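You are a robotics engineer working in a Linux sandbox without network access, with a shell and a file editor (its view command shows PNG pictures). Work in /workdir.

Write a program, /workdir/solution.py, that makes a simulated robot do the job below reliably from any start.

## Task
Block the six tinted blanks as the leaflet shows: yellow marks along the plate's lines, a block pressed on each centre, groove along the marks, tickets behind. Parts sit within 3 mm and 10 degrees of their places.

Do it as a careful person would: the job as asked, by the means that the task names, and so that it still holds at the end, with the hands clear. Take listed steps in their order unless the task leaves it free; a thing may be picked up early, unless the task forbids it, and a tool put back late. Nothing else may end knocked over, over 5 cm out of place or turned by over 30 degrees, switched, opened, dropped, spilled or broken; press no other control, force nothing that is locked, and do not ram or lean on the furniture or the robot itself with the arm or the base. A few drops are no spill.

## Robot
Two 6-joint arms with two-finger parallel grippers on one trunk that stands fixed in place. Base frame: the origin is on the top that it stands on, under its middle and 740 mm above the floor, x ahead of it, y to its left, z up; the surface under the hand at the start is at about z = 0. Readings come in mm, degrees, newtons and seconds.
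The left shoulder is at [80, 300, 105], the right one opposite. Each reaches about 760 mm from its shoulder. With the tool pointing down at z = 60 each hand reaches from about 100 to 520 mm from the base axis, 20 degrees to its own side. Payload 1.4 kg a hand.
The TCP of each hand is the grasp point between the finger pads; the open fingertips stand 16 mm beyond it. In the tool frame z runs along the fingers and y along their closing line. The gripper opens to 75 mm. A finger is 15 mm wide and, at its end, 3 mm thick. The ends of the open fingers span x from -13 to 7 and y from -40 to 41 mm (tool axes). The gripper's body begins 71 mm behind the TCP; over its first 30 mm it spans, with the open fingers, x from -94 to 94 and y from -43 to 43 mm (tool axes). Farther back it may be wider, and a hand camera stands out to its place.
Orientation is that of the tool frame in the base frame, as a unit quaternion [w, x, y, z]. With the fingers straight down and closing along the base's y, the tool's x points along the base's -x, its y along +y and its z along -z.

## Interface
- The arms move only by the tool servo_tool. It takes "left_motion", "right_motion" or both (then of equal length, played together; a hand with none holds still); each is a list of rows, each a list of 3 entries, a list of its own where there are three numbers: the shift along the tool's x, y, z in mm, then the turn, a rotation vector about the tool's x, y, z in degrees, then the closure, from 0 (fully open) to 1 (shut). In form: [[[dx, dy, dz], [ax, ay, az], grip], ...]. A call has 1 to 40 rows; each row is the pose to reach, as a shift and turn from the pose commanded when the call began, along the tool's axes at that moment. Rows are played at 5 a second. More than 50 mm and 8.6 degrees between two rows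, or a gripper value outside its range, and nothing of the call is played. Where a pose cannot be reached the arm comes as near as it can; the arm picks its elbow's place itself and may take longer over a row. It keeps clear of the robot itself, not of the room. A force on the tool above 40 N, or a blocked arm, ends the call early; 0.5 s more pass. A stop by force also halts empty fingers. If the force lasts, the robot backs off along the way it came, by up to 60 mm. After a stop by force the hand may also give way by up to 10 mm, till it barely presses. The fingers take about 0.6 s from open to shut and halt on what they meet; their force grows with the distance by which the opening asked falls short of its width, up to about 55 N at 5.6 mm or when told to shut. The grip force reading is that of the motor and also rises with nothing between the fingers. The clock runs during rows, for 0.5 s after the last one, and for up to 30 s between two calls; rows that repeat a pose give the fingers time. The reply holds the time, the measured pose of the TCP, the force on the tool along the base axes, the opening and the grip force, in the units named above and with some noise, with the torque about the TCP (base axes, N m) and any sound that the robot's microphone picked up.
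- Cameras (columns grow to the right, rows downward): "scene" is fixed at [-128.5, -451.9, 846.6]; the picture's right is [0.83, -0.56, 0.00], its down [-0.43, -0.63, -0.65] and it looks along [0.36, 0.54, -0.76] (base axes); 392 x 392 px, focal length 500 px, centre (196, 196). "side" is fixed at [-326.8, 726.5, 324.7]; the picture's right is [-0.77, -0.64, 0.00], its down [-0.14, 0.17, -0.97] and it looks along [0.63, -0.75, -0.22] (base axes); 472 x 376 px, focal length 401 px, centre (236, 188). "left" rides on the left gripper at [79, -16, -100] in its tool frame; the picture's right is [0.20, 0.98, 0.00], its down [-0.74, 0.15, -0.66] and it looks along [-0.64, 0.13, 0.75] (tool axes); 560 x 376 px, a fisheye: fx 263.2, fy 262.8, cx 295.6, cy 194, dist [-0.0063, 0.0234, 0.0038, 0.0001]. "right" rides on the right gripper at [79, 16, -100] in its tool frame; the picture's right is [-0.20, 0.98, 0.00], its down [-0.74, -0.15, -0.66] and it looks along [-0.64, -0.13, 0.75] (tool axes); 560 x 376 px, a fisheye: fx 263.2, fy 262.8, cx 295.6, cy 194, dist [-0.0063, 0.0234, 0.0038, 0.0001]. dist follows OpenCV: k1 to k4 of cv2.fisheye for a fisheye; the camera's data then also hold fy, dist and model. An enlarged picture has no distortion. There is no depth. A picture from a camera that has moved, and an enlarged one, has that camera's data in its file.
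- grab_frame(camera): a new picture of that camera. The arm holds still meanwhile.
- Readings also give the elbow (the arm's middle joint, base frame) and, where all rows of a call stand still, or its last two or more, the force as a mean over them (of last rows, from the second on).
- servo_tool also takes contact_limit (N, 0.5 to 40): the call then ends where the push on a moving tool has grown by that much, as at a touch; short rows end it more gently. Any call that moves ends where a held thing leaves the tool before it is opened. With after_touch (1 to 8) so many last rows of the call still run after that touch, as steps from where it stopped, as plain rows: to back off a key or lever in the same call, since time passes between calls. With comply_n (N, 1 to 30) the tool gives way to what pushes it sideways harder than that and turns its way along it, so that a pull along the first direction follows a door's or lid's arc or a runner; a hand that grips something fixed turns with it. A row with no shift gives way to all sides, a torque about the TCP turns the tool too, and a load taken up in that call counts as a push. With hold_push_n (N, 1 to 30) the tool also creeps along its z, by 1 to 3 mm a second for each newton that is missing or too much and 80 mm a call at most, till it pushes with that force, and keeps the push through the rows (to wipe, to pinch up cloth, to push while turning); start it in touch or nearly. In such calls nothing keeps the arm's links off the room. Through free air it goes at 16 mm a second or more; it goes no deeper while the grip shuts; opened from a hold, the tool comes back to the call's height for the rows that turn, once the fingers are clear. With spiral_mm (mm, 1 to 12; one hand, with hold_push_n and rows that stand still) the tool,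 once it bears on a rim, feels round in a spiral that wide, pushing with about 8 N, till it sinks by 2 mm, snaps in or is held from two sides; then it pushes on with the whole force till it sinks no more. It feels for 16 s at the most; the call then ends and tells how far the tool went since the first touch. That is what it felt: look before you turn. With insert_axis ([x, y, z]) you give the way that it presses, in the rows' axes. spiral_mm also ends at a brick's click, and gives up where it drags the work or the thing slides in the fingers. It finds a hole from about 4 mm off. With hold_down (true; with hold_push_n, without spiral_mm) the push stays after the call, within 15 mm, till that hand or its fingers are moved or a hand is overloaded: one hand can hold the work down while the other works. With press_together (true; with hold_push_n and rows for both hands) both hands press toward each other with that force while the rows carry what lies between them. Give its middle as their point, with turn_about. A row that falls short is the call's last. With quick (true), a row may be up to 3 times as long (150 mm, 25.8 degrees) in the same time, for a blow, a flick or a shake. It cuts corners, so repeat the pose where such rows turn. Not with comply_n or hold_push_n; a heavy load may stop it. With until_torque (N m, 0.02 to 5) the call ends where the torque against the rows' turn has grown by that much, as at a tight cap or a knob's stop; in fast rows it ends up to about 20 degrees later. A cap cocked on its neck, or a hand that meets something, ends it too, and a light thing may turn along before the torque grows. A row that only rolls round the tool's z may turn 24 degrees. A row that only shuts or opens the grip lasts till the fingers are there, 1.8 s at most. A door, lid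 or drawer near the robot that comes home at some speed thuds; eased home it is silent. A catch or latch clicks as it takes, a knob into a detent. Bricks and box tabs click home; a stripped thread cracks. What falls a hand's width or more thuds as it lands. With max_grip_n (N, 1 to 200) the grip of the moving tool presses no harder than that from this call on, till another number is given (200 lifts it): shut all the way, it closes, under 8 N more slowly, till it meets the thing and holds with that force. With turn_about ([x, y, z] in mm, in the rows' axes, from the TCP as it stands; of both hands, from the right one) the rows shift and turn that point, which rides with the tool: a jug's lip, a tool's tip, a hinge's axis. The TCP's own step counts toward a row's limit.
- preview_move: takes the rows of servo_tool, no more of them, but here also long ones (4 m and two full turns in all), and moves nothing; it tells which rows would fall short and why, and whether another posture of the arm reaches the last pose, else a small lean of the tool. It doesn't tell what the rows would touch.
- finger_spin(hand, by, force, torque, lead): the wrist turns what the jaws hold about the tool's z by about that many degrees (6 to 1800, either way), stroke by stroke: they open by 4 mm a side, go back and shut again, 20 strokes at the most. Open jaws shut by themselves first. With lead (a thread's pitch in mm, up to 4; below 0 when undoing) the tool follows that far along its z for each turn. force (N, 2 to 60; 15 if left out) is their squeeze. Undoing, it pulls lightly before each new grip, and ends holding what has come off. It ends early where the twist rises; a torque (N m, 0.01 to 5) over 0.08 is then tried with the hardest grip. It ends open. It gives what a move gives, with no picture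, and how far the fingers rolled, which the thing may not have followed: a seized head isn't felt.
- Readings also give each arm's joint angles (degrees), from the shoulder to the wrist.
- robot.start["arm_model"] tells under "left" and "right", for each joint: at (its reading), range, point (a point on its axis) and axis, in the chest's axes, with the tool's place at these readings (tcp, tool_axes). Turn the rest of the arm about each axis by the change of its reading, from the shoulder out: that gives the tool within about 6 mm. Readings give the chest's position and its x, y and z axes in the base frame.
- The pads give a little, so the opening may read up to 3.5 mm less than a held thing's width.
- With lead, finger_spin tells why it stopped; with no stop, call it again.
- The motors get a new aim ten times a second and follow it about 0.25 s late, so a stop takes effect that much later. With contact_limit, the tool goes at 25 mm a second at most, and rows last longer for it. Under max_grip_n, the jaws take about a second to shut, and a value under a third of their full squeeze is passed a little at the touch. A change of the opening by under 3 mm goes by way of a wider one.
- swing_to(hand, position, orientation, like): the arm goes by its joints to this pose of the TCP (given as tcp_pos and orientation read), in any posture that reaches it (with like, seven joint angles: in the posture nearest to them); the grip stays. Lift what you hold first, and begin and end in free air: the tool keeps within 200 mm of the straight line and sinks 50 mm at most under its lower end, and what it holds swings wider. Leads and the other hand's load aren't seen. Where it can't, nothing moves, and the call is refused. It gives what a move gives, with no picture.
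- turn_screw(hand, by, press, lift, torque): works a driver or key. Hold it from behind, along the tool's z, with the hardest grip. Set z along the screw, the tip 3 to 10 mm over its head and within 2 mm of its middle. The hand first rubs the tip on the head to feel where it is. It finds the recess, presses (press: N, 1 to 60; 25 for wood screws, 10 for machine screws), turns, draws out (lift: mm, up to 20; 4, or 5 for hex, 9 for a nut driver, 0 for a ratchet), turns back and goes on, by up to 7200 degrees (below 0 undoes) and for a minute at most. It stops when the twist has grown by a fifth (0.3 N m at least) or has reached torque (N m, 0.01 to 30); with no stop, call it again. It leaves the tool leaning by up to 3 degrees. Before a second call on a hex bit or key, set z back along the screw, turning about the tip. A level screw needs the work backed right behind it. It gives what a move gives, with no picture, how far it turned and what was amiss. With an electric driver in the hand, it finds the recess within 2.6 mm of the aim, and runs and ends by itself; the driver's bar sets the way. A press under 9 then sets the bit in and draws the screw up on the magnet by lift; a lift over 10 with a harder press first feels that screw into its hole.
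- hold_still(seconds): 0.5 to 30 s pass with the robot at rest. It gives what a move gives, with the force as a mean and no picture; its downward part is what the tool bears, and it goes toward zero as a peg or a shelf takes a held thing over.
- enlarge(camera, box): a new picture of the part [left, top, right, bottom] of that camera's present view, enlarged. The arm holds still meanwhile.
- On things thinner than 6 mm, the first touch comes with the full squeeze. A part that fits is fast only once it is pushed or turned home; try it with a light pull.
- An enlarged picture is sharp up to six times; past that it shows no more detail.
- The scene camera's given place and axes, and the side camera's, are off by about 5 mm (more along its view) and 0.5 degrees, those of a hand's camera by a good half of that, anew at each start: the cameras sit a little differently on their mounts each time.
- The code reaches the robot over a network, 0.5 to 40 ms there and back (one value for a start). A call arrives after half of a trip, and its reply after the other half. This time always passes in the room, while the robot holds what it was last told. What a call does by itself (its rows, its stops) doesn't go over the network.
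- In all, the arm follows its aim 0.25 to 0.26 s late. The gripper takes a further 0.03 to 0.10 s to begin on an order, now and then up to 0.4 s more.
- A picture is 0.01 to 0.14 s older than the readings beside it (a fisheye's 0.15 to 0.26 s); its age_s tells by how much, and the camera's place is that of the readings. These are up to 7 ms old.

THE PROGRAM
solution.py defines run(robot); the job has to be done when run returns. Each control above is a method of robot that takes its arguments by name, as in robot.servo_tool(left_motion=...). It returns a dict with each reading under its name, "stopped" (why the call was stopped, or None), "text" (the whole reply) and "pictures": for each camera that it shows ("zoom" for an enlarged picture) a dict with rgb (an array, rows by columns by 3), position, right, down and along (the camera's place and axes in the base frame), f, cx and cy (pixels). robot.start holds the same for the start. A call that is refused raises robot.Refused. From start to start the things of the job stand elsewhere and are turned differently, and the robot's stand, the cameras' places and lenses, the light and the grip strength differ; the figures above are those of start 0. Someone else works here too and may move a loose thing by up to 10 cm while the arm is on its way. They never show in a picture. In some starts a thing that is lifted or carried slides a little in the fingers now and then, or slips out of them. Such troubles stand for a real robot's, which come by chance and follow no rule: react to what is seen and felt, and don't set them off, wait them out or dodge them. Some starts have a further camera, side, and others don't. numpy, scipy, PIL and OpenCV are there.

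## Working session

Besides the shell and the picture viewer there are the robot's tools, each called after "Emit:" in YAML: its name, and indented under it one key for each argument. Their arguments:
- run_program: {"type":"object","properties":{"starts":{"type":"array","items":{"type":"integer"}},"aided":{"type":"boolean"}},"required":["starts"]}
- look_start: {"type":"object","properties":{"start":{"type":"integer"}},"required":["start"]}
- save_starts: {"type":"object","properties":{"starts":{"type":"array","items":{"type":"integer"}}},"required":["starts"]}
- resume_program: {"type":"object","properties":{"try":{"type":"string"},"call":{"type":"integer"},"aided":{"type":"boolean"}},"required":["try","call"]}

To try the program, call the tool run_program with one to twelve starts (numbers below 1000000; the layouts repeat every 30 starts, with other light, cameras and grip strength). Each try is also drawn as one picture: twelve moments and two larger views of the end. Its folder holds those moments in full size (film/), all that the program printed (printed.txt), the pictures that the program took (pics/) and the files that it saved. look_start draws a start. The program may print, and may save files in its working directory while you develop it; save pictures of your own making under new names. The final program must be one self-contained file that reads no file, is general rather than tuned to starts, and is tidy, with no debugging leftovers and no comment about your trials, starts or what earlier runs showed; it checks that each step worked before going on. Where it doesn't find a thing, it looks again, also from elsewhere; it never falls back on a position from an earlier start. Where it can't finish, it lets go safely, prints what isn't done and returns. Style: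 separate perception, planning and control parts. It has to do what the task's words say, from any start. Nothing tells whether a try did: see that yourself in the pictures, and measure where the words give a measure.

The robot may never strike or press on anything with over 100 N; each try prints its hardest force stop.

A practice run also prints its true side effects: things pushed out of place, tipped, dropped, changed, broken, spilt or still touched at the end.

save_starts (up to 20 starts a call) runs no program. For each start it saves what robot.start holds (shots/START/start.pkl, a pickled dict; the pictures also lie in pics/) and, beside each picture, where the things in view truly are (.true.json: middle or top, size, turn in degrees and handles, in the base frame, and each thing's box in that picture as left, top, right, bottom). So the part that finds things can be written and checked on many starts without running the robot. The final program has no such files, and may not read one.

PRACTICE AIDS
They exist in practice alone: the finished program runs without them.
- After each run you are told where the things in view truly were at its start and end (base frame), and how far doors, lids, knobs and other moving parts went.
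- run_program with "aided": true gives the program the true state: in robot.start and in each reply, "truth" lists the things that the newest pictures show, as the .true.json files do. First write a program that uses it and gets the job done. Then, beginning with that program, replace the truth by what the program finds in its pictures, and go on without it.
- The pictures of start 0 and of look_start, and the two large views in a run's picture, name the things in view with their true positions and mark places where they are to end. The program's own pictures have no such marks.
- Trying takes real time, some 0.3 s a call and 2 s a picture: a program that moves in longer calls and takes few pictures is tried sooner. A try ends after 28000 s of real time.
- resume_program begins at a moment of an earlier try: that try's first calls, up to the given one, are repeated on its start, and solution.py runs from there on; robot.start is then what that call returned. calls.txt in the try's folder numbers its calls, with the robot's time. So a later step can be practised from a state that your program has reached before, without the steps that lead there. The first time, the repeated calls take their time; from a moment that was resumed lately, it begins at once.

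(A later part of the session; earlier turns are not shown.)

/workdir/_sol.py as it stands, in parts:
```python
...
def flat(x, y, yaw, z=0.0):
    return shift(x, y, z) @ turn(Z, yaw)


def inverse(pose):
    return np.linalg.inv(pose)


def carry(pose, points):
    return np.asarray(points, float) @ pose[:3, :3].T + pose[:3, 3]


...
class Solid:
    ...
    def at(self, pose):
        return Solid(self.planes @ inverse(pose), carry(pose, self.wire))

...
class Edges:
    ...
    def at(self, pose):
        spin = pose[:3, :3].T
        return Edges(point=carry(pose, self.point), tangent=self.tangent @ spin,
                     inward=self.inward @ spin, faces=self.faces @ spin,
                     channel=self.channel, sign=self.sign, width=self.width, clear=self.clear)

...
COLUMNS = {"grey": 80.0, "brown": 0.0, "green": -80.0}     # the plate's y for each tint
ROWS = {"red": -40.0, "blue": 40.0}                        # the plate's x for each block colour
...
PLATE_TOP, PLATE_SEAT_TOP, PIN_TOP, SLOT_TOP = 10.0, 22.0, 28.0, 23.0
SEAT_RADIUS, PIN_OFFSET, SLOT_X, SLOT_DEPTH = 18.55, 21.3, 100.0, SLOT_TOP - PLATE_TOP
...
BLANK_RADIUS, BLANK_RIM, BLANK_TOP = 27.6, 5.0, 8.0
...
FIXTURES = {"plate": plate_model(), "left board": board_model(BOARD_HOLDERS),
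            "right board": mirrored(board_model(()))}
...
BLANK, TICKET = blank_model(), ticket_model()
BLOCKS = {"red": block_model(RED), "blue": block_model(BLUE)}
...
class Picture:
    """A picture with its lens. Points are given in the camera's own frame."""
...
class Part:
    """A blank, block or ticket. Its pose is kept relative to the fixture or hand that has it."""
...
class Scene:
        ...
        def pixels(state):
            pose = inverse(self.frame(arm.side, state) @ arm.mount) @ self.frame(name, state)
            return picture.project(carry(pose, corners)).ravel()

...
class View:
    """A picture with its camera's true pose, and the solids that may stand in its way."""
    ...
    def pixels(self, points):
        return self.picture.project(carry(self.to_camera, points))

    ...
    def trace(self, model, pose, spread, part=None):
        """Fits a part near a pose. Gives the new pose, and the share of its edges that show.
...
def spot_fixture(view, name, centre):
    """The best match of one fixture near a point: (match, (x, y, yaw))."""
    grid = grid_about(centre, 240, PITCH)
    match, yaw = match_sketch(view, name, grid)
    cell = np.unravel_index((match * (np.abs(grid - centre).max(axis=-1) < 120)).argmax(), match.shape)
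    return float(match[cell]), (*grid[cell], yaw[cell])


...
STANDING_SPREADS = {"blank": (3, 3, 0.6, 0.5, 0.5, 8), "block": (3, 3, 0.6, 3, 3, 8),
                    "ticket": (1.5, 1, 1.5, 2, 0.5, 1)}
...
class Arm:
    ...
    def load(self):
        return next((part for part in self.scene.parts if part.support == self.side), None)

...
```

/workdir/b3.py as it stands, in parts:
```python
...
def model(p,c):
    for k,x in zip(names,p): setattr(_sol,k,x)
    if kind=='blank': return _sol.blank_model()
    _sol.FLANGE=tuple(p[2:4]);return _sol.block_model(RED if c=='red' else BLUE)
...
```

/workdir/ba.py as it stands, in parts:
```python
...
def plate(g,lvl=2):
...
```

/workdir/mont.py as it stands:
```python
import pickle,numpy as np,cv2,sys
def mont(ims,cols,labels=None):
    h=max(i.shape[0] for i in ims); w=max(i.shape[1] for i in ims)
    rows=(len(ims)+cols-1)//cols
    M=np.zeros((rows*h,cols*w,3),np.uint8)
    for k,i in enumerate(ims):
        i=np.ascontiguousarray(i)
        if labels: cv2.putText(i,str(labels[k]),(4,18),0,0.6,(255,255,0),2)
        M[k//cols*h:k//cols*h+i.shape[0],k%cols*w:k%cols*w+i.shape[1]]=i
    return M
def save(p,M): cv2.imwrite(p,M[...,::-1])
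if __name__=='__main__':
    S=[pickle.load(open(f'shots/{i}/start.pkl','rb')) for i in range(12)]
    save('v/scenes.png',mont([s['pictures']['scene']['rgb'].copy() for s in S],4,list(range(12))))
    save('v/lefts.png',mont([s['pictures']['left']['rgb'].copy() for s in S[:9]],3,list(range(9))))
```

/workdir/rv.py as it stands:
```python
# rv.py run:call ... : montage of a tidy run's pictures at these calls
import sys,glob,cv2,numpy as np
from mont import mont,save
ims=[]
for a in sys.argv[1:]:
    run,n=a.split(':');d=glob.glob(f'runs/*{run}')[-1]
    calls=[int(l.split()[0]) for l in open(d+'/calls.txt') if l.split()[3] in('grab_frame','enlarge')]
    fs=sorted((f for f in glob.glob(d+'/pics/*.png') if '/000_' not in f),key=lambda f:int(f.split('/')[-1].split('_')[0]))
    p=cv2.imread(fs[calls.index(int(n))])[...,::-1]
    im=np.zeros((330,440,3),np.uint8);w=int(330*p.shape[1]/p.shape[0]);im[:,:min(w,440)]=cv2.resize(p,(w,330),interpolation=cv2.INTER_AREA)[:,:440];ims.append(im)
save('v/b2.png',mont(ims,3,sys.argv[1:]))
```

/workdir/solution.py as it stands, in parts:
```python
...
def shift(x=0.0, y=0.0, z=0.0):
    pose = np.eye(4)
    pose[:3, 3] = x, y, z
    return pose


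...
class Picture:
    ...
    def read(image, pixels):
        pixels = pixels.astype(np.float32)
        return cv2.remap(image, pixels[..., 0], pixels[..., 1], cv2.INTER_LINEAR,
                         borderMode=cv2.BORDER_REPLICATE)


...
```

View /workdir/v/ends.png

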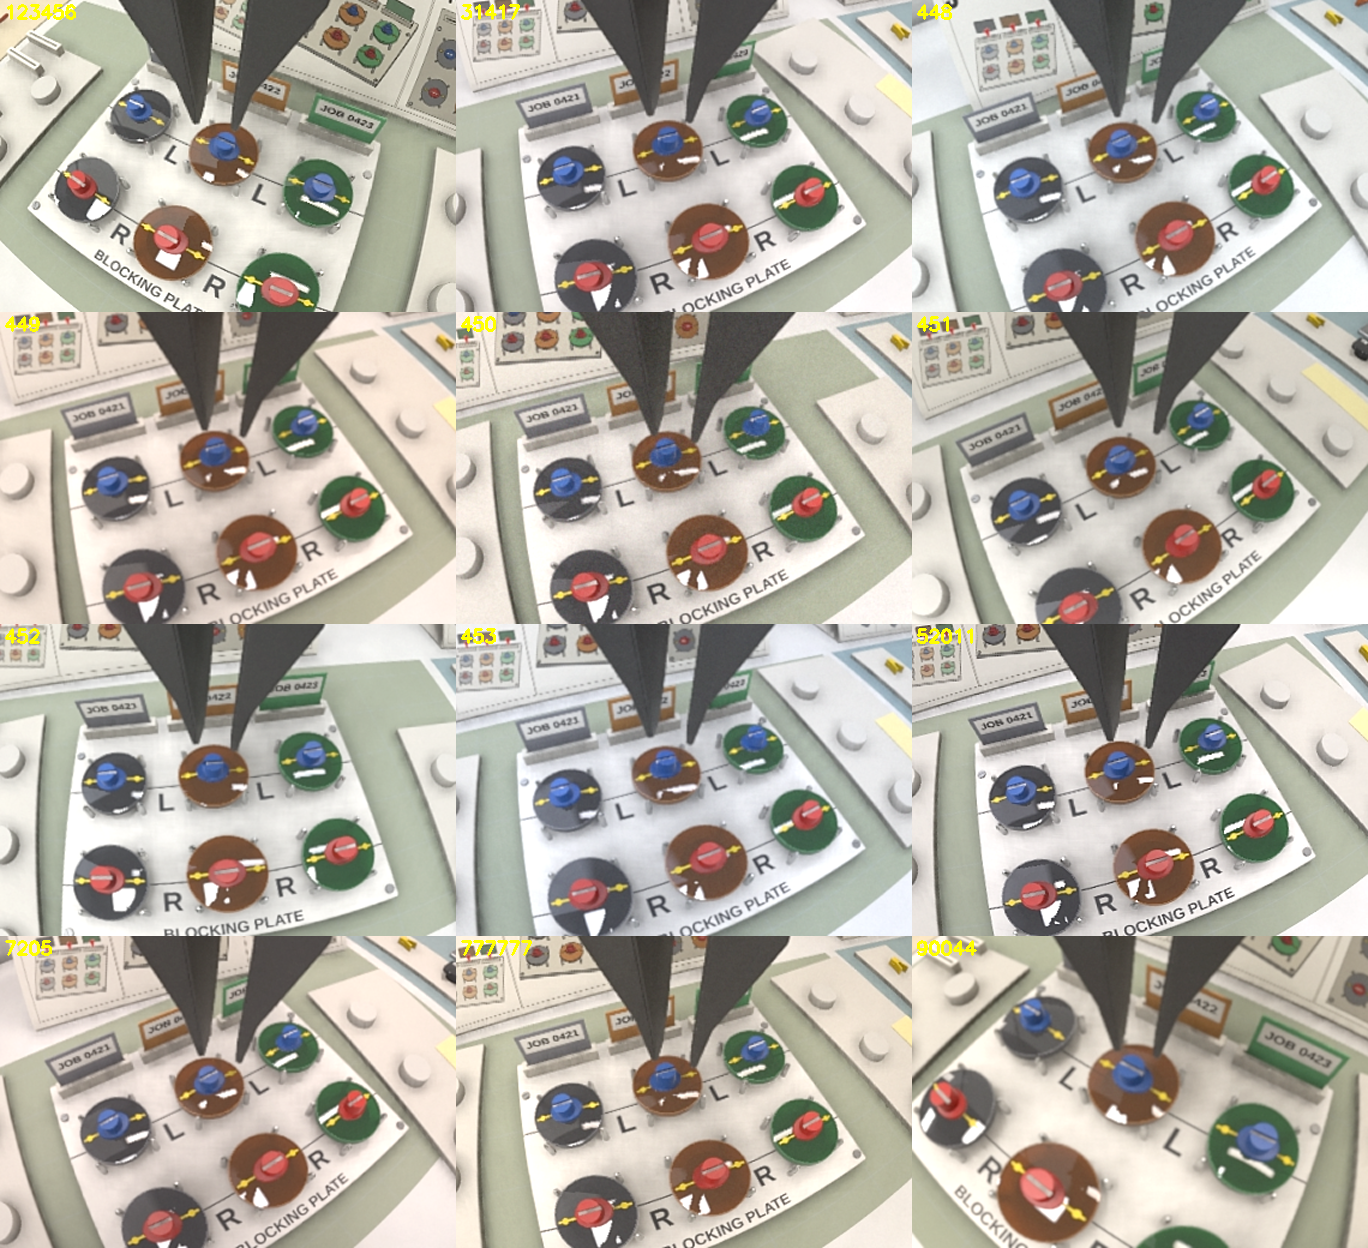

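```bash
cd /workdir; cat src/30_trace.py | sed -n 1,200p; grep -n "class Picture" -A48 src/*.py | cut -d- -f3- | head -70; ls runs/050_start451/pics | sort -n | tail -8; cat runs/050_start451/pics/$(ls runs/050_start451/pics | grep zoom.json | sort -n | tail -1)
```

```text
# ======================================================================================
# Perception
# ======================================================================================

class Picture:
    """A picture with its lens. Points are given in the camera's own frame."""

    BURNT = 247              # the level above which a pixel shows nothing

    def __init__(self, data, tone=None):
        self.rgb = np.asarray(data["rgb"], np.float32)
        self.height, self.width = self.rgb.shape[:2]
        self.focal = np.array([data["f"], data.get("fy", data["f"])], float)
        self.centre = np.array([data["cx"], data["cy"]], float) - 0.5
        self.fisheye = np.array(data["dist"]) if data.get("model") == "fisheye" else None
        self.pose = shift(*data["position"])
        axes = np.array([data["right"], data["down"], data["along"]], float).T
        self.pose[:3, :3] = Rotation.from_matrix(axes).as_matrix()
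        white, gamma = self.tone = tone or self._tone()
        self.balanced, self.overexposed = (self.rgb / white) ** gamma, gamma > 1.25
        red, green, blue = np.moveaxis(self.balanced, -1, 0)
        self.channels = [(red + green + blue) / 3, np.minimum(red, green) - blue,
                         red - 1.3 * np.maximum(green, blue), blue - 1.3 * red]

    def _tone(self):
        """The colour of the pale surfaces, and a gamma that gives an overexposed picture contrast."""
        pixels = self.rgb[::4, ::4].reshape(-1, 3) + 1
        darkest = pixels.min(axis=1)
        pale = pixels[darkest >= np.percentile(darkest, 75)]
        return np.median(pale, axis=0).astype(np.float32), 1 + 2.5 * float((darkest > self.BURNT).mean())

    def project(self, points):
        if self.fisheye is None:
            plane = points[..., :2] / np.maximum(points[..., 2:], 1e-3)
        else:
            off_axis = np.maximum(np.linalg.norm(points[..., :2], axis=-1), 1e-9)
            angle = np.arctan2(off_axis, points[..., 2])
            bent = angle * np.polyval([*self.fisheye[::-1], 1], angle ** 2)
            plane = points[..., :2] * (bent / off_axis)[..., None]
        return plane * self.focal + self.centre

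    def shows(self, points, border=4):
        pixels = self.project(points)
        inside = (pixels > border) & (pixels < [self.width - 1 - border, self.height - 1 - border])
        return inside.all(axis=-1) & (points[..., 2] > 0.5 * np.linalg.norm(points, axis=-1))

    def is_burnt(self, points):
        return self.read(self.rgb, self.project(points)[None])[0].min(axis=-1) > self.BURNT

    @staticmethod
    def read(image, pixels):
        pixels = pixels.astype(np.float32)
        return cv2.remap(image, pixels[..., 0], pixels[..., 1], cv2.INTER_LINEAR,
                         borderMode=cv2.BORDER_REPLICATE)


@dataclass
class Fit:
    state: np.ndarray
    covariance: np.ndarray
    found: np.ndarray        # for each edge point, whether the picture shows it there

    @property
    def share(self):
        return float(self.found.mean()) if len(self.found) else 0.0


class Tracer:
    """Fits a state so that the edges which it predicts lie on the edges of a picture.

    place(state) gives the edges in the camera's frame. The state has a Gaussian prior.
    """

    STEP = 0.5               # pixels between the samples across an edge
    FAINT, CLEAR = 0.025, 0.09

    def __init__(self, picture, place, mean, covariance):
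        self.picture, self.place = picture, place
        self.mean, self.covariance = np.asarray(mean, float), covariance
        self.root = np.linalg.cholesky(covariance + 1e-9 * np.eye(len(mean)))
        self.noise = max(0.5, picture.focal[0] / 700)
        self.random = np.random.default_rng(0)

    def fit(self):
        guess = np.zeros(len(self.mean))
        for scale in (1.0, 0.4):
            guess, spread = self._search(guess, scale)
            if spread < 8:
                break
        return self.polish(self.mean + self.root @ guess)

    def polish(self, state):
        guess = np.linalg.solve(self.root, state - self.mean)
        for reach in (5, 3.5, 2.5):
            guess, information, found = self._refine(guess, reach * self.noise)
        covariance = self.root @ np.linalg.inv(information) @ self.root.T
        return Fit(self.mean + self.root @ guess, covariance, found)

    def _linearise(self, guess):
        """The edges in the picture, and how fast each moves across itself with the state."""
        project, state = self.picture.project, self.mean + self.root @ guess
        edges = self.place(state)
        pixels = project(edges.point)
        along = unit(project(edges.point + 0.1 * edges.tangent) - pixels)
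        across = along @ [[0, 1], [-1, 0]]
        scale = 10 * ((project(edges.point - 0.1 * edges.inward) - pixels) * across).sum(axis=1)
        across *= np.where(scale < 0, -1, 1)[:, None]
        rates = [((project(self.place(state + 0.01 * column).point) - pixels) * across).sum(axis=1)
                 for column in self.root.T]
        return edges, pixels, along, across, np.abs(scale), 100 * np.array(rates).T

    def _responses(self, edges, pixels, along, across, scale, reach):
        """How much the picture looks like each edge, at offsets of up to reach across it."""
        count, spare = int(reach / self.STEP) + 2, 28
        offsets = np.arange(-count - spare, count + spare + 1) * self.STEP
        profiles = np.zeros((len(edges), len(offsets)), np.float32)
        for channel in np.unique(edges.channel):
            rows = edges.channel == channel
            line = pixels[rows, None] + across[rows, None] * offsets[:, None]
            for aside in (-2, -1, 0, 1, 2):
                profiles[rows] += self.picture.read(self.picture.channels[channel],
                                                    line + aside * along[rows, None]) / 5
        fall = -7 * ndimage.gaussian_filter1d(profiles, 1.8, axis=1, order=1)
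        fall *= np.where(edges.sign == LOWER, -1, 1)[:, None]
        fall[edges.sign == EITHER] = np.abs(fall[edges.sign == EITHER])
        outline = np.isin(edges.channel, (RED, BLUE))          # a block's colour has to end there
        fall[outline] -= np.maximum(np.roll(profiles[outline], -6, axis=1), 0)
        half = np.where(edges.width > 0, np.clip(np.round(edges.width * scale), 3, 20), 0)
        columns = np.arange(spare, spare + 2 * count + 1)
        outer = np.take_along_axis(fall, columns + half.astype(int)[:, None], axis=1)
        inner = -np.take_along_axis(fall, columns - half.astype(int)[:, None], axis=1)
        stripe = 0.6 * np.minimum(outer, inner) + 0.2 * (outer + inner)
        return np.where(edges.width[:, None] > 0, stripe, outer), offsets[columns]

    def _search(self, guess, scale):
        """A cross-entropy search of the prior, from blurred to sharp, for the best match."""
        *seen, rates = self._linearise(guess)
        rates = rates * scale
        spread = np.linalg.norm(rates, axis=1)
        typical = float(np.median(spread))
        if typical < self.noise:
            return guess, typical
        response, offsets = self._responses(*seen, min(90, 3.5 * np.percentile(spread, 80) + 3))
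        peaks = (response >= ndimage.maximum_filter1d(response, 5, axis=1)) * np.clip(
            (response - self.FAINT) / (self.CLEAR - self.FAINT), 0, 1).astype(np.float32)
        basis = np.linalg.svd(rates, full_matrices=False)[2][:12].T
        some = np.linspace(0, len(rates) - 1, min(len(rates), 300)).astype(int)
        moves, peaks = (rates[some] @ basis / self.STEP).astype(np.float32), peaks[some]
        blurred = {}

        def merit(samples, blur):
            level = max(0, int(round(2 * np.log2(max(blur / self.noise, 1)))))
            if level not in blurred:
                sigma = self.noise * 2 ** (level / 2) / self.STEP
                near = np.minimum(ndimage.gaussian_filter1d(peaks, sigma, axis=1) * 2.5 * sigma, 1)
                blurred[level] = np.pad(near - near.mean(axis=1, keepdims=True), ((0, 0), (1, 1)))
            table = blurred[level]
            columns = (samples.astype(np.float32) @ moves.T + (table.shape[1] / 2)).astype(int)
            match = table[np.arange(len(table)), np.clip(columns, 0, table.shape[1] - 1)].sum(axis=1)
            return match - 0.4 * ((guess + scale * samples @ basis.T) ** 2).sum(axis=1)

        results = [np.zeros(basis.shape[1])]
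        for sharpness in (0.5, 0.3, 0.2) if typical > 3 * self.noise else (0.4,):
            centre, shape = results[0], 1.5 * np.eye(basis.shape[1])
            for _ in range(14):
                samples = self.random.multivariate_normal(centre, shape, 1200, method="cholesky")
                blur = np.sqrt(np.median(((moves @ shape) * moves).sum(axis=1))) * self.STEP
                best = samples[np.argsort(merit(samples, sharpness * blur))[-50:]]
                centre, shape = best.mean(axis=0), 0.15 * shape + 0.9 * np.cov(best.T)
                if blur < self.noise:
                    break
            results.append(centre)
        results = np.array(results)
        return guess + scale * basis @ results[merit(results, 1.4 * self.noise).argmax()], typical

    def _refine(self, guess, reach):
        """One robust least-squares step onto the nearest edges."""
        *seen, rates = self._linearise(guess)
        response, offsets = self._responses(*seen, reach)
        rows = np.arange(len(response))
        best = 1 + (response * np.exp(-0.5 * (offsets / reach) ** 2))[:, 1:-1].argmax(axis=1)
        for _ in range(2):
            uphill = np.sign(response[rows, best + 1] - response[rows, best - 1]).astype(int)
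            better = response[rows, best + uphill] > response[rows, best]
            best = np.clip(best + uphill * better, 1, len(offsets) - 2)
        before, peak, after = (response[rows, best + k] for k in (-1, 0, 1))
        bend = np.minimum(before - 2 * peak + after, -1e-9)
        gap = offsets[best] + self.STEP * np.clip(0.5 * (before - after) / bend, -1, 1)
        trust = np.clip((peak - self.FAINT) / (self.CLEAR - self.FAINT), 0, 1)
        trust *= (peak >= before) & (peak >= after)
        step = np.zeros_like(guess)
        for _ in range(6):
            miss = (gap - rates @ step) / max(self.noise, reach / 4)
            weighted = rates.T * trust / (1 + miss ** 2) ** 2 / (2 * self.noise) ** 2
            information = weighted @ rates + np.eye(len(guess))
            step = np.linalg.solve(information, weighted @ gap - guess)
        found = (trust > 0.1) & (np.abs(gap - rates @ step) < 1.6 * self.noise)
        return guess + step, information, found
src/30_trace.py:7:class Picture:
    """A picture with its lens. Points are given in the camera's own frame."""

    BURNT = 247              # the level above which a pixel shows nothing

    def __init__(self, data, tone=None):
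        self.rgb = np.asarray(data["rgb"], np.float32)
        self.height, self.width = self.rgb.shape[:2]
        self.focal = np.array([data["f"], data.get("fy", data["f"])], float)
        self.centre = np.array([data["cx"], data["cy"]], float) - 0.5
        self.fisheye = np.array(data["dist"]) if data.get("model") == "fisheye" else None
        self.pose = shift(*data["position"])
        axes = np.array([data["right"], data["down"], data["along"]], float).T
        self.pose[:3, :3] = Rotation.from_matrix(axes).as_matrix()
        white, gamma = self.tone = tone or self._tone()
        self.balanced, self.overexposed = (self.rgb / white) ** gamma, gamma > 1.25
        red, green, blue = np.moveaxis(self.balanced, -1, 0)
        self.channels = [(red + green + blue) / 3, np.minimum(red, green) - blue,
                         red - 1.3 * np.maximum(green, blue), blue - 1.3 * red]

    def _tone(self):
        """The colour of the pale surfaces, and a gamma that gives an overexposed picture contrast."""
        pixels = self.rgb[::4, ::4].reshape(-1, 3) + 1
        darkest = pixels.min(axis=1)
        pale = pixels[darkest >= np.percentile(darkest, 75)]
        return np.median(pale, axis=0).astype(np.float32), 1 + 2.5 * float((darkest > self.BURNT).mean())

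    def project(self, points):
        if self.fisheye is None:
            plane = points[..., :2] / np.maximum(points[..., 2:], 1e-3)
        else:
            off_axis = np.maximum(np.linalg.norm(points[..., :2], axis=-1), 1e-9)
            angle = np.arctan2(off_axis, points[..., 2])
            bent = angle * np.polyval([*self.fisheye[::-1], 1], angle ** 2)
            plane = points[..., :2] * (bent / off_axis)[..., None]
        return plane * self.focal + self.centre

    def shows(self, points, border=4):
        pixels = self.project(points)
        inside = (pixels > border) & (pixels < [self.width - 1 - border, self.height - 1 - border])
        return inside.all(axis=-1) & (points[..., 2] > 0.5 * np.linalg.norm(points, axis=-1))

    def is_burnt(self, points):
        return self.read(self.rgb, self.project(points)[None])[0].min(axis=-1) > self.BURNT

    @staticmethod
    def read(image, pixels):
        pixels = pixels.astype(np.float32)
        return cv2.remap(image, pixels[..., 0], pixels[..., 1], cv2.INTER_LINEAR,
889_zoom.json
889_zoom.png
890_zoom.json
890_zoom.png
891_zoom.json
891_zoom.png
892_zoom.json
892_zoom.png
{"position": [224.5, 39.5, 230.3], "right": [0.6431, 0.7646, -0.0414], "down": [0.5236, -0.3996, 0.7525], "along": [0.5588, -0.5055, -0.6574], "f": 1523.5, "cx": 202.2, "cy": 606.2, "age_s": 0.189}
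```

```bash
cd /workdir; grep -n "def spot_fixture(" -A26 src/34_spot.py; grep -n "def anchor" -A32 src/32_scene.py
```

```text
77:def spot_fixture(view, name, centre):
78-    """The best match of one fixture near a point: (match, (x, y, yaw))."""
79-    grid = grid_about(centre, 240, PITCH)
80-    match, yaw = match_sketch(view, name, grid)
81-    cell = np.unravel_index((match * (np.abs(grid - centre).max(axis=-1) < 120)).argmax(), match.shape)
82-    return float(match[cell]), (*grid[cell], yaw[cell])
83-
84-
85-def spot_fixtures(view):
86-    """The best match of the plate with a board on either side: {name: (x, y, yaw)}."""
87-    grid = grid_about(*BENCH, PITCH)
88-    maps = {name: match_sketch(view, name, grid) for name in SKETCHES}
89-    window = np.array([300.0, 150.0])
90-    total = maps["plate"][0].copy()
91-    for name, offset in BESIDE.items():
92-        nearby = ndimage.maximum_filter(maps[name][0], (window / PITCH).astype(int))
93-        total += ndimage.shift(nearby, -np.divide(offset, PITCH), order=0)
94-    cells = {"plate": np.unravel_index(total.argmax(), total.shape)}
95-    for name, offset in BESIDE.items():
96-        near = (np.abs(grid - grid[cells["plate"]] - offset) <= window / 2).all(axis=-1)
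97-        cells[name] = np.unravel_index((maps[name][0] * near).argmax(), total.shape)
98-    return {name: (*grid[cell], maps[name][1][cell]) for name, cell in cells.items()}
99-
100-
101-def spot_discs(view, centre, half, z, measure, radius):
102-    """The middles (x, y) of the patches of about that radius in which the measure is high."""
103-    pitch = radius / 8
117:    def anchor(self, name, place, arm, picture):
118-        """Enters a fixture just spotted, if it can be traced there.
119-
120-        Where it lies in the picture is surer than where it lies on the bench.
121-        """
122-        def pixels(state):
123-            pose = inverse(self.frame(arm.side, state) @ arm.mount) @ self.frame(name, state)
124-            return picture.project(carry(pose, corners)).ravel()
125-
126-        before = self.state.copy(), self.covariance.copy(), self.fixtures
127-        slot, corners = self.SLOTS[name], [(x, y, PLATE_TOP) for x in (-60, 60) for y in (-60, 60)]
128-        presumed = [Part("blank", None, BLANK, name, shift(x, 0, BOARD_SEAT_TOP))
129-                    for x in BOARD_SEATS if name != "plate" and name not in self.fixtures]
130-        self.fixtures = [other for other in self.fixtures if other != name] + [name]
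131-        self.parts += presumed
132-        self.state[slot] = place
133-        self.covariance[slot, :] = self.covariance[:, slot] = 0
134-        self.loosen(name, (30, 30, 8))
135-        self.tighten(pixels, 5.0)
136-        traced = self.align(arm, picture, name)
137-        self.parts = [part for part in self.parts if part not in presumed]
138-        if not traced:
139-            self.state, self.covariance, self.fixtures = before
140-        return traced
141-
142-    def align(self, arm, picture, wanted=None):
143-        """Corrects the estimate by a hand camera's picture, if the fixtures can be traced in it.
144-
145-        Where one of them traces badly, the estimate may be too sure, so it is doubted and tried again.
146-        """
147-        fit, shares = self._trace_fixtures(arm, picture)
148-        if min(shares.values(), default=1) < 0.6:
149-            self.covariance, sure = self.covariance.copy(), self.covariance
```

```bash
cd /workdir; grep -n "class View" -A62 src/32_scene.py | cut -d- -f2- ; grep -n "def best_trace" -A22 src/*.py | cut -d- -f3-; grep -n "^class Part" -B1 -A14 src/32_scene.py | cut -d- -f2-
```

```text
195:class View:
    """A picture with its camera's true pose, and the solids that may stand in its way."""

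    def __init__(self, picture, pose, solids):
        self.picture, self.pose, self.solids = picture, pose, solids
        self.eye, self.to_camera = pose[:3, 3], inverse(pose)

    def pixels(self, points):
        return self.picture.project(carry(self.to_camera, points))

    def sees(self, points, owner=None, margin=1.0, only=None):
        """Which points show past all solids but their owner's; with only, past those owners'."""
        seen = self.picture.shows(carry(self.to_camera, points))
        for other, solid in self.solids:
            if other != owner and (only is None or other in only):
                seen[seen] = ~solid.hides(self.eye, points[seen], margin)
        return seen

    def visible(self, model, pose, owner, margin=1.0):
        """The model's edges that would show with the thing at that pose."""
        edges = model.edges.at(pose)
        seen = edges.facing(self.eye) & self.sees(edges.point, owner, margin)
        ends = edges.point + edges.clear[:, None] * unit(edges.point - self.eye)
        for solid in model.solids:
            seen[seen] = ~solid.at(pose).hides(self.eye, ends[seen], -0.4)
        return model.edges[seen]

    def trace(self, model, pose, spread, part=None):
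        """Fits a part near a pose. Gives the new pose, and the share of its edges that show.

        Its coloured edges tell most, so their share counts once more, in a geometric mean.
        """
        state, covariance = np.zeros(6), np.diag(np.square(spread))
        for again in (False, True):
            edges = self.visible(model, pose @ twist(state), part)
            if len(edges) < 12:
                return pose, 0.0
            tracer = Tracer(self.picture, lambda s: edges.at(self.to_camera @ pose @ twist(s)),
                            np.zeros(6), covariance)
            fit = tracer.polish(state) if again else tracer.fit()
            state = fit.state
        coloured = fit.found[edges.channel != LIGHT]
        return pose @ twist(state), np.sqrt(fit.share * (coloured.mean() if len(coloured) >= 6 else fit.share))

    def colours(self, points, owner):
        """The colours at those of the points that show, darkest first."""
        colours = self.picture.read(self.picture.balanced, self.pixels(points)[None])[0]
        colours = colours[self.sees(points, owner)]
        return colours[np.argsort(colours.sum(axis=1))]

    def from_above(self, grid, z):
        """The picture laid onto a grid of (x, y) at a height, and where that grid shows."""
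        points = np.dstack([grid, np.full(grid.shape[:2], z)])
        coarse = points[::3, ::3]
        seen = self.sees(coarse.reshape(-1, 3), margin=3, only=("left", "right"))
        seen = seen.reshape(coarse.shape[:2]).repeat(3, 0).repeat(3, 1)[:len(grid), :grid.shape[1]]
        return self.picture.read(self.picture.balanced, self.pixels(points)), seen
src/34_spot.py:137:def best_trace(view, model, guesses, spread, part=None):
    """The pose that traces best from several guesses, or None if none of them does."""
    traces = [view.trace(model, guess, spread, part) for guess in guesses]
    pose, share = max(traces, key=lambda trace: trace[1])
    return pose if share > (KNOWN_SHARE if part else NEW_SHARE) else None
@dataclass(eq=False)
4:class Part:
    """A blank, block or ticket. Its pose is kept relative to the fixture or hand that has it."""

    kind: str
    colour: str
    model: Model
    support: str
    local: np.ndarray
    redness: float = 0.0

    def __str__(self):
        return f"{self.colour} {self.kind}"


class Scene:
```

```bash
cd /workdir; cat > fm.py <<'E'
# fm.py run plate_x plate_y : end offsets of all parts, traced in the last three looks of a run
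import sys,glob,json
from dev import *
d=glob.glob(f'runs/*_start{sys.argv[1]}')[-1];plate=flat(float(sys.argv[2]),float(sys.argv[3]),0)
fs=sorted(glob.glob(d+'/pics/*.png'),key=lambda f:int(f.split('/')[-1].split('_')[0]))[-18:]
def pic(f,tone=None): return Picture({**json.load(open(f[:-3]+'json')),'rgb':cv2.imread(f)[...,::-1]},tone)
parts=[]
for y in COLUMNS.values():
    for c,x in ROWS.items():
        parts+=[Part('blank',c,BLANK,'plate',flat(x,y,90,PLATE_SEAT_TOP)),Part('block',c,BLOCKS[c],'plate',flat(x,y,90,PLATE_SEAT_TOP+BLANK_TOP))]
    parts.append(Part('ticket','',TICKET,'plate',flat(SLOT_X,y,-90,PLATE_TOP)))
solids=[(p,s.at(plate@p.local)) for p in parts for s in p.model.solids]
for k,y in enumerate(COLUMNS.values()):
    wide=pic(fs[6*k]);best=None
    v=View(wide,wide.pose,[]);m,place=spot_fixture(v,'plate',plate[:2,3]+(15,0))
    cam=plate@inverse(flat(*place))@wide.pose
    for spread in((8,8,12,3,3,2),(3,3,3,1,1,1),(2,2,2,.7,.7,.7)):
        v=View(wide,cam,solids);pose,share=v.trace(FIXTURES['plate'],plate,spread);cam=plate@inverse(pose)@cam
    out=[]
    for p in parts[5*k:5*k+5]:
        r=[]
        for f in fs[6*k+1:6*k+6]:
            z=pic(f,wide.tone);v=View(z,cam@inverse(wide.pose)@z.pose,solids)
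            mid=v.pixels(carry(plate@p.local,p.model.edges.point))
            r.append((np.abs((mid.min(0)+mid.max(0))/2-(z.width/2,z.height/2)).sum()+abs(np.ptp(mid,axis=0).max()-.6*z.width)*.3,v))
        v=min(r,key=lambda t:t[0])[1];pose,s=v.trace(p.model,plate@p.local,STANDING_SPREADS[p.kind],p)
        h={'blank':4,'block':7,'ticket':25}[p.kind]
        o=(carry(pose,h*Z)-carry(plate@p.local,h*Z))[:2]
        out.append(f'{p.colour} {p.kind} {o.round(1)} |{np.hypot(*o):.1f}| ({s:.2f})')
    print(sys.argv[1],f'y={y:.0f} plate {share:.2f}:',*out,sep='\n    ')
E
python3 fm.py 449 352.5 85 | sed -n 1,6p; python3 fm.py 451 302.5 35 | sed -n 7,12p; python3 fm.py 452 352.5 185 | sed -n 13,18p; python3 rv.py 050_start7205:$(awk '$4=="enlarge" && $1<607{n=$1} END{print n}' runs/050_start7205/calls.txt) 050_start7205:616 050_start7205:619
```

```text
449
    y=80 plate 0.97:
    red blank [-0.2 -0.7] |0.8| (0.93)
    red block [-1.4 -1.4] |2.0| (0.91)
    blue blank [0.6 0.8] |1.0| (0.99)
    blue block [0.6 1.8] |1.9| (0.99)
     ticket [-0.3  0.4] |0.5| (0.31)
451
    y=0 plate 0.37:
    red blank [ -2.1 -10. ] |10.2| (0.38)
    red block [-3.8  1.8] |4.2| (0.23)
    blue blank [ 2.6 -1.5] |2.9| (0.11)
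    blue block [-0.8  0.1] |0.8| (0.98)
     ticket [0.  0.5] |0.5| (0.44)
452
    y=-80 plate 0.97:
    red blank [-1.2  0.3] |1.2| (0.95)
    red block [-0.5  0.4] |0.6| (0.91)
```

View /workdir/v/b2.png

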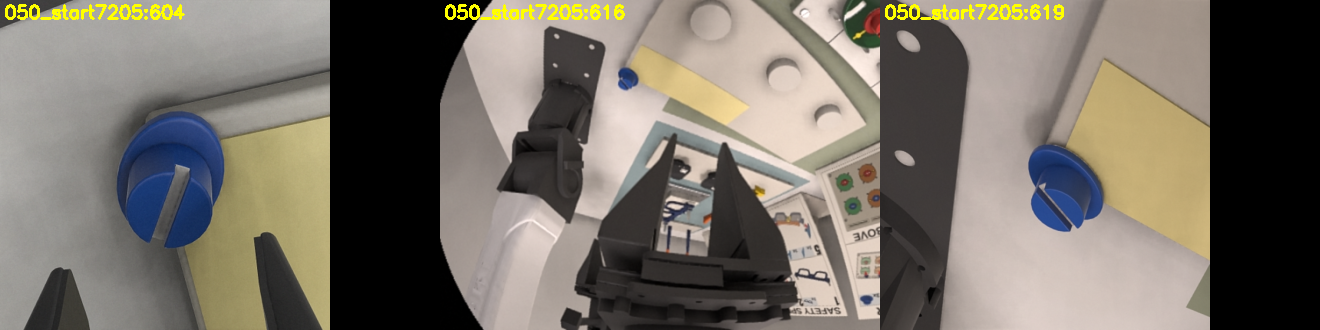

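```bash
cd /workdir; python3 - <<'E'
s=open('fm.py').read()
a=s[s.index("    cam=plate@inverse(flat(*place))"):s.index("    out=[]")]
b='''    cams=[]
    for c0 in [shift(z=dz)@plate@inverse(flat(*place))@wide.pose for dz in(0,-10,10,-20,20)]+[wide.pose]:
        cam=c0
        for spread in((12,12,15,5,5,3),(6,6,8,3,3,2),(3,3,3,1,1,1),(2,2,2,.7,.7,.7)):
            v=View(wide,cam,solids);pose,share=v.trace(FIXTURES['plate'],plate,spread);cam=plate@inverse(pose)@cam
        cams.append((share,cam))
        if share>.85: break
    share,cam=max(cams,key=lambda t:t[0])
'''
open('fm.py','w').write(s.replace(a,b))
E
python3 fm.py 451 302.5 35 | sed -n 8,14p; python3 fm.py 452 352.5 185 | sed -n 15,21p; cat src/*.py | cmp - solution.py && echo unchanged
```

```text
451
    y=0 plate 0.98:
    red blank [ 0.5 -0.8] |0.9| (0.98)
    red block [ 1.5 -0.8] |1.7| (0.87)
    blue blank [-0.8  0.3] |0.9| (0.96)
    blue block [-1.2  1.2] |1.7| (0.99)
     ticket [0.4 0.3] |0.5| (0.44)
452
    y=-80 plate 0.97:
    red blank [-1.2  0.3] |1.2| (0.95)
    red block [-0.5  0.4] |0.6| (0.91)
    blue blank [ 0.1 -0.1] |0.1| (0.92)
    blue block [-0.7  1.2] |1.3| (0.99)
     ticket [0.5 0.9] |1.0| (0.47)
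unchanged
```

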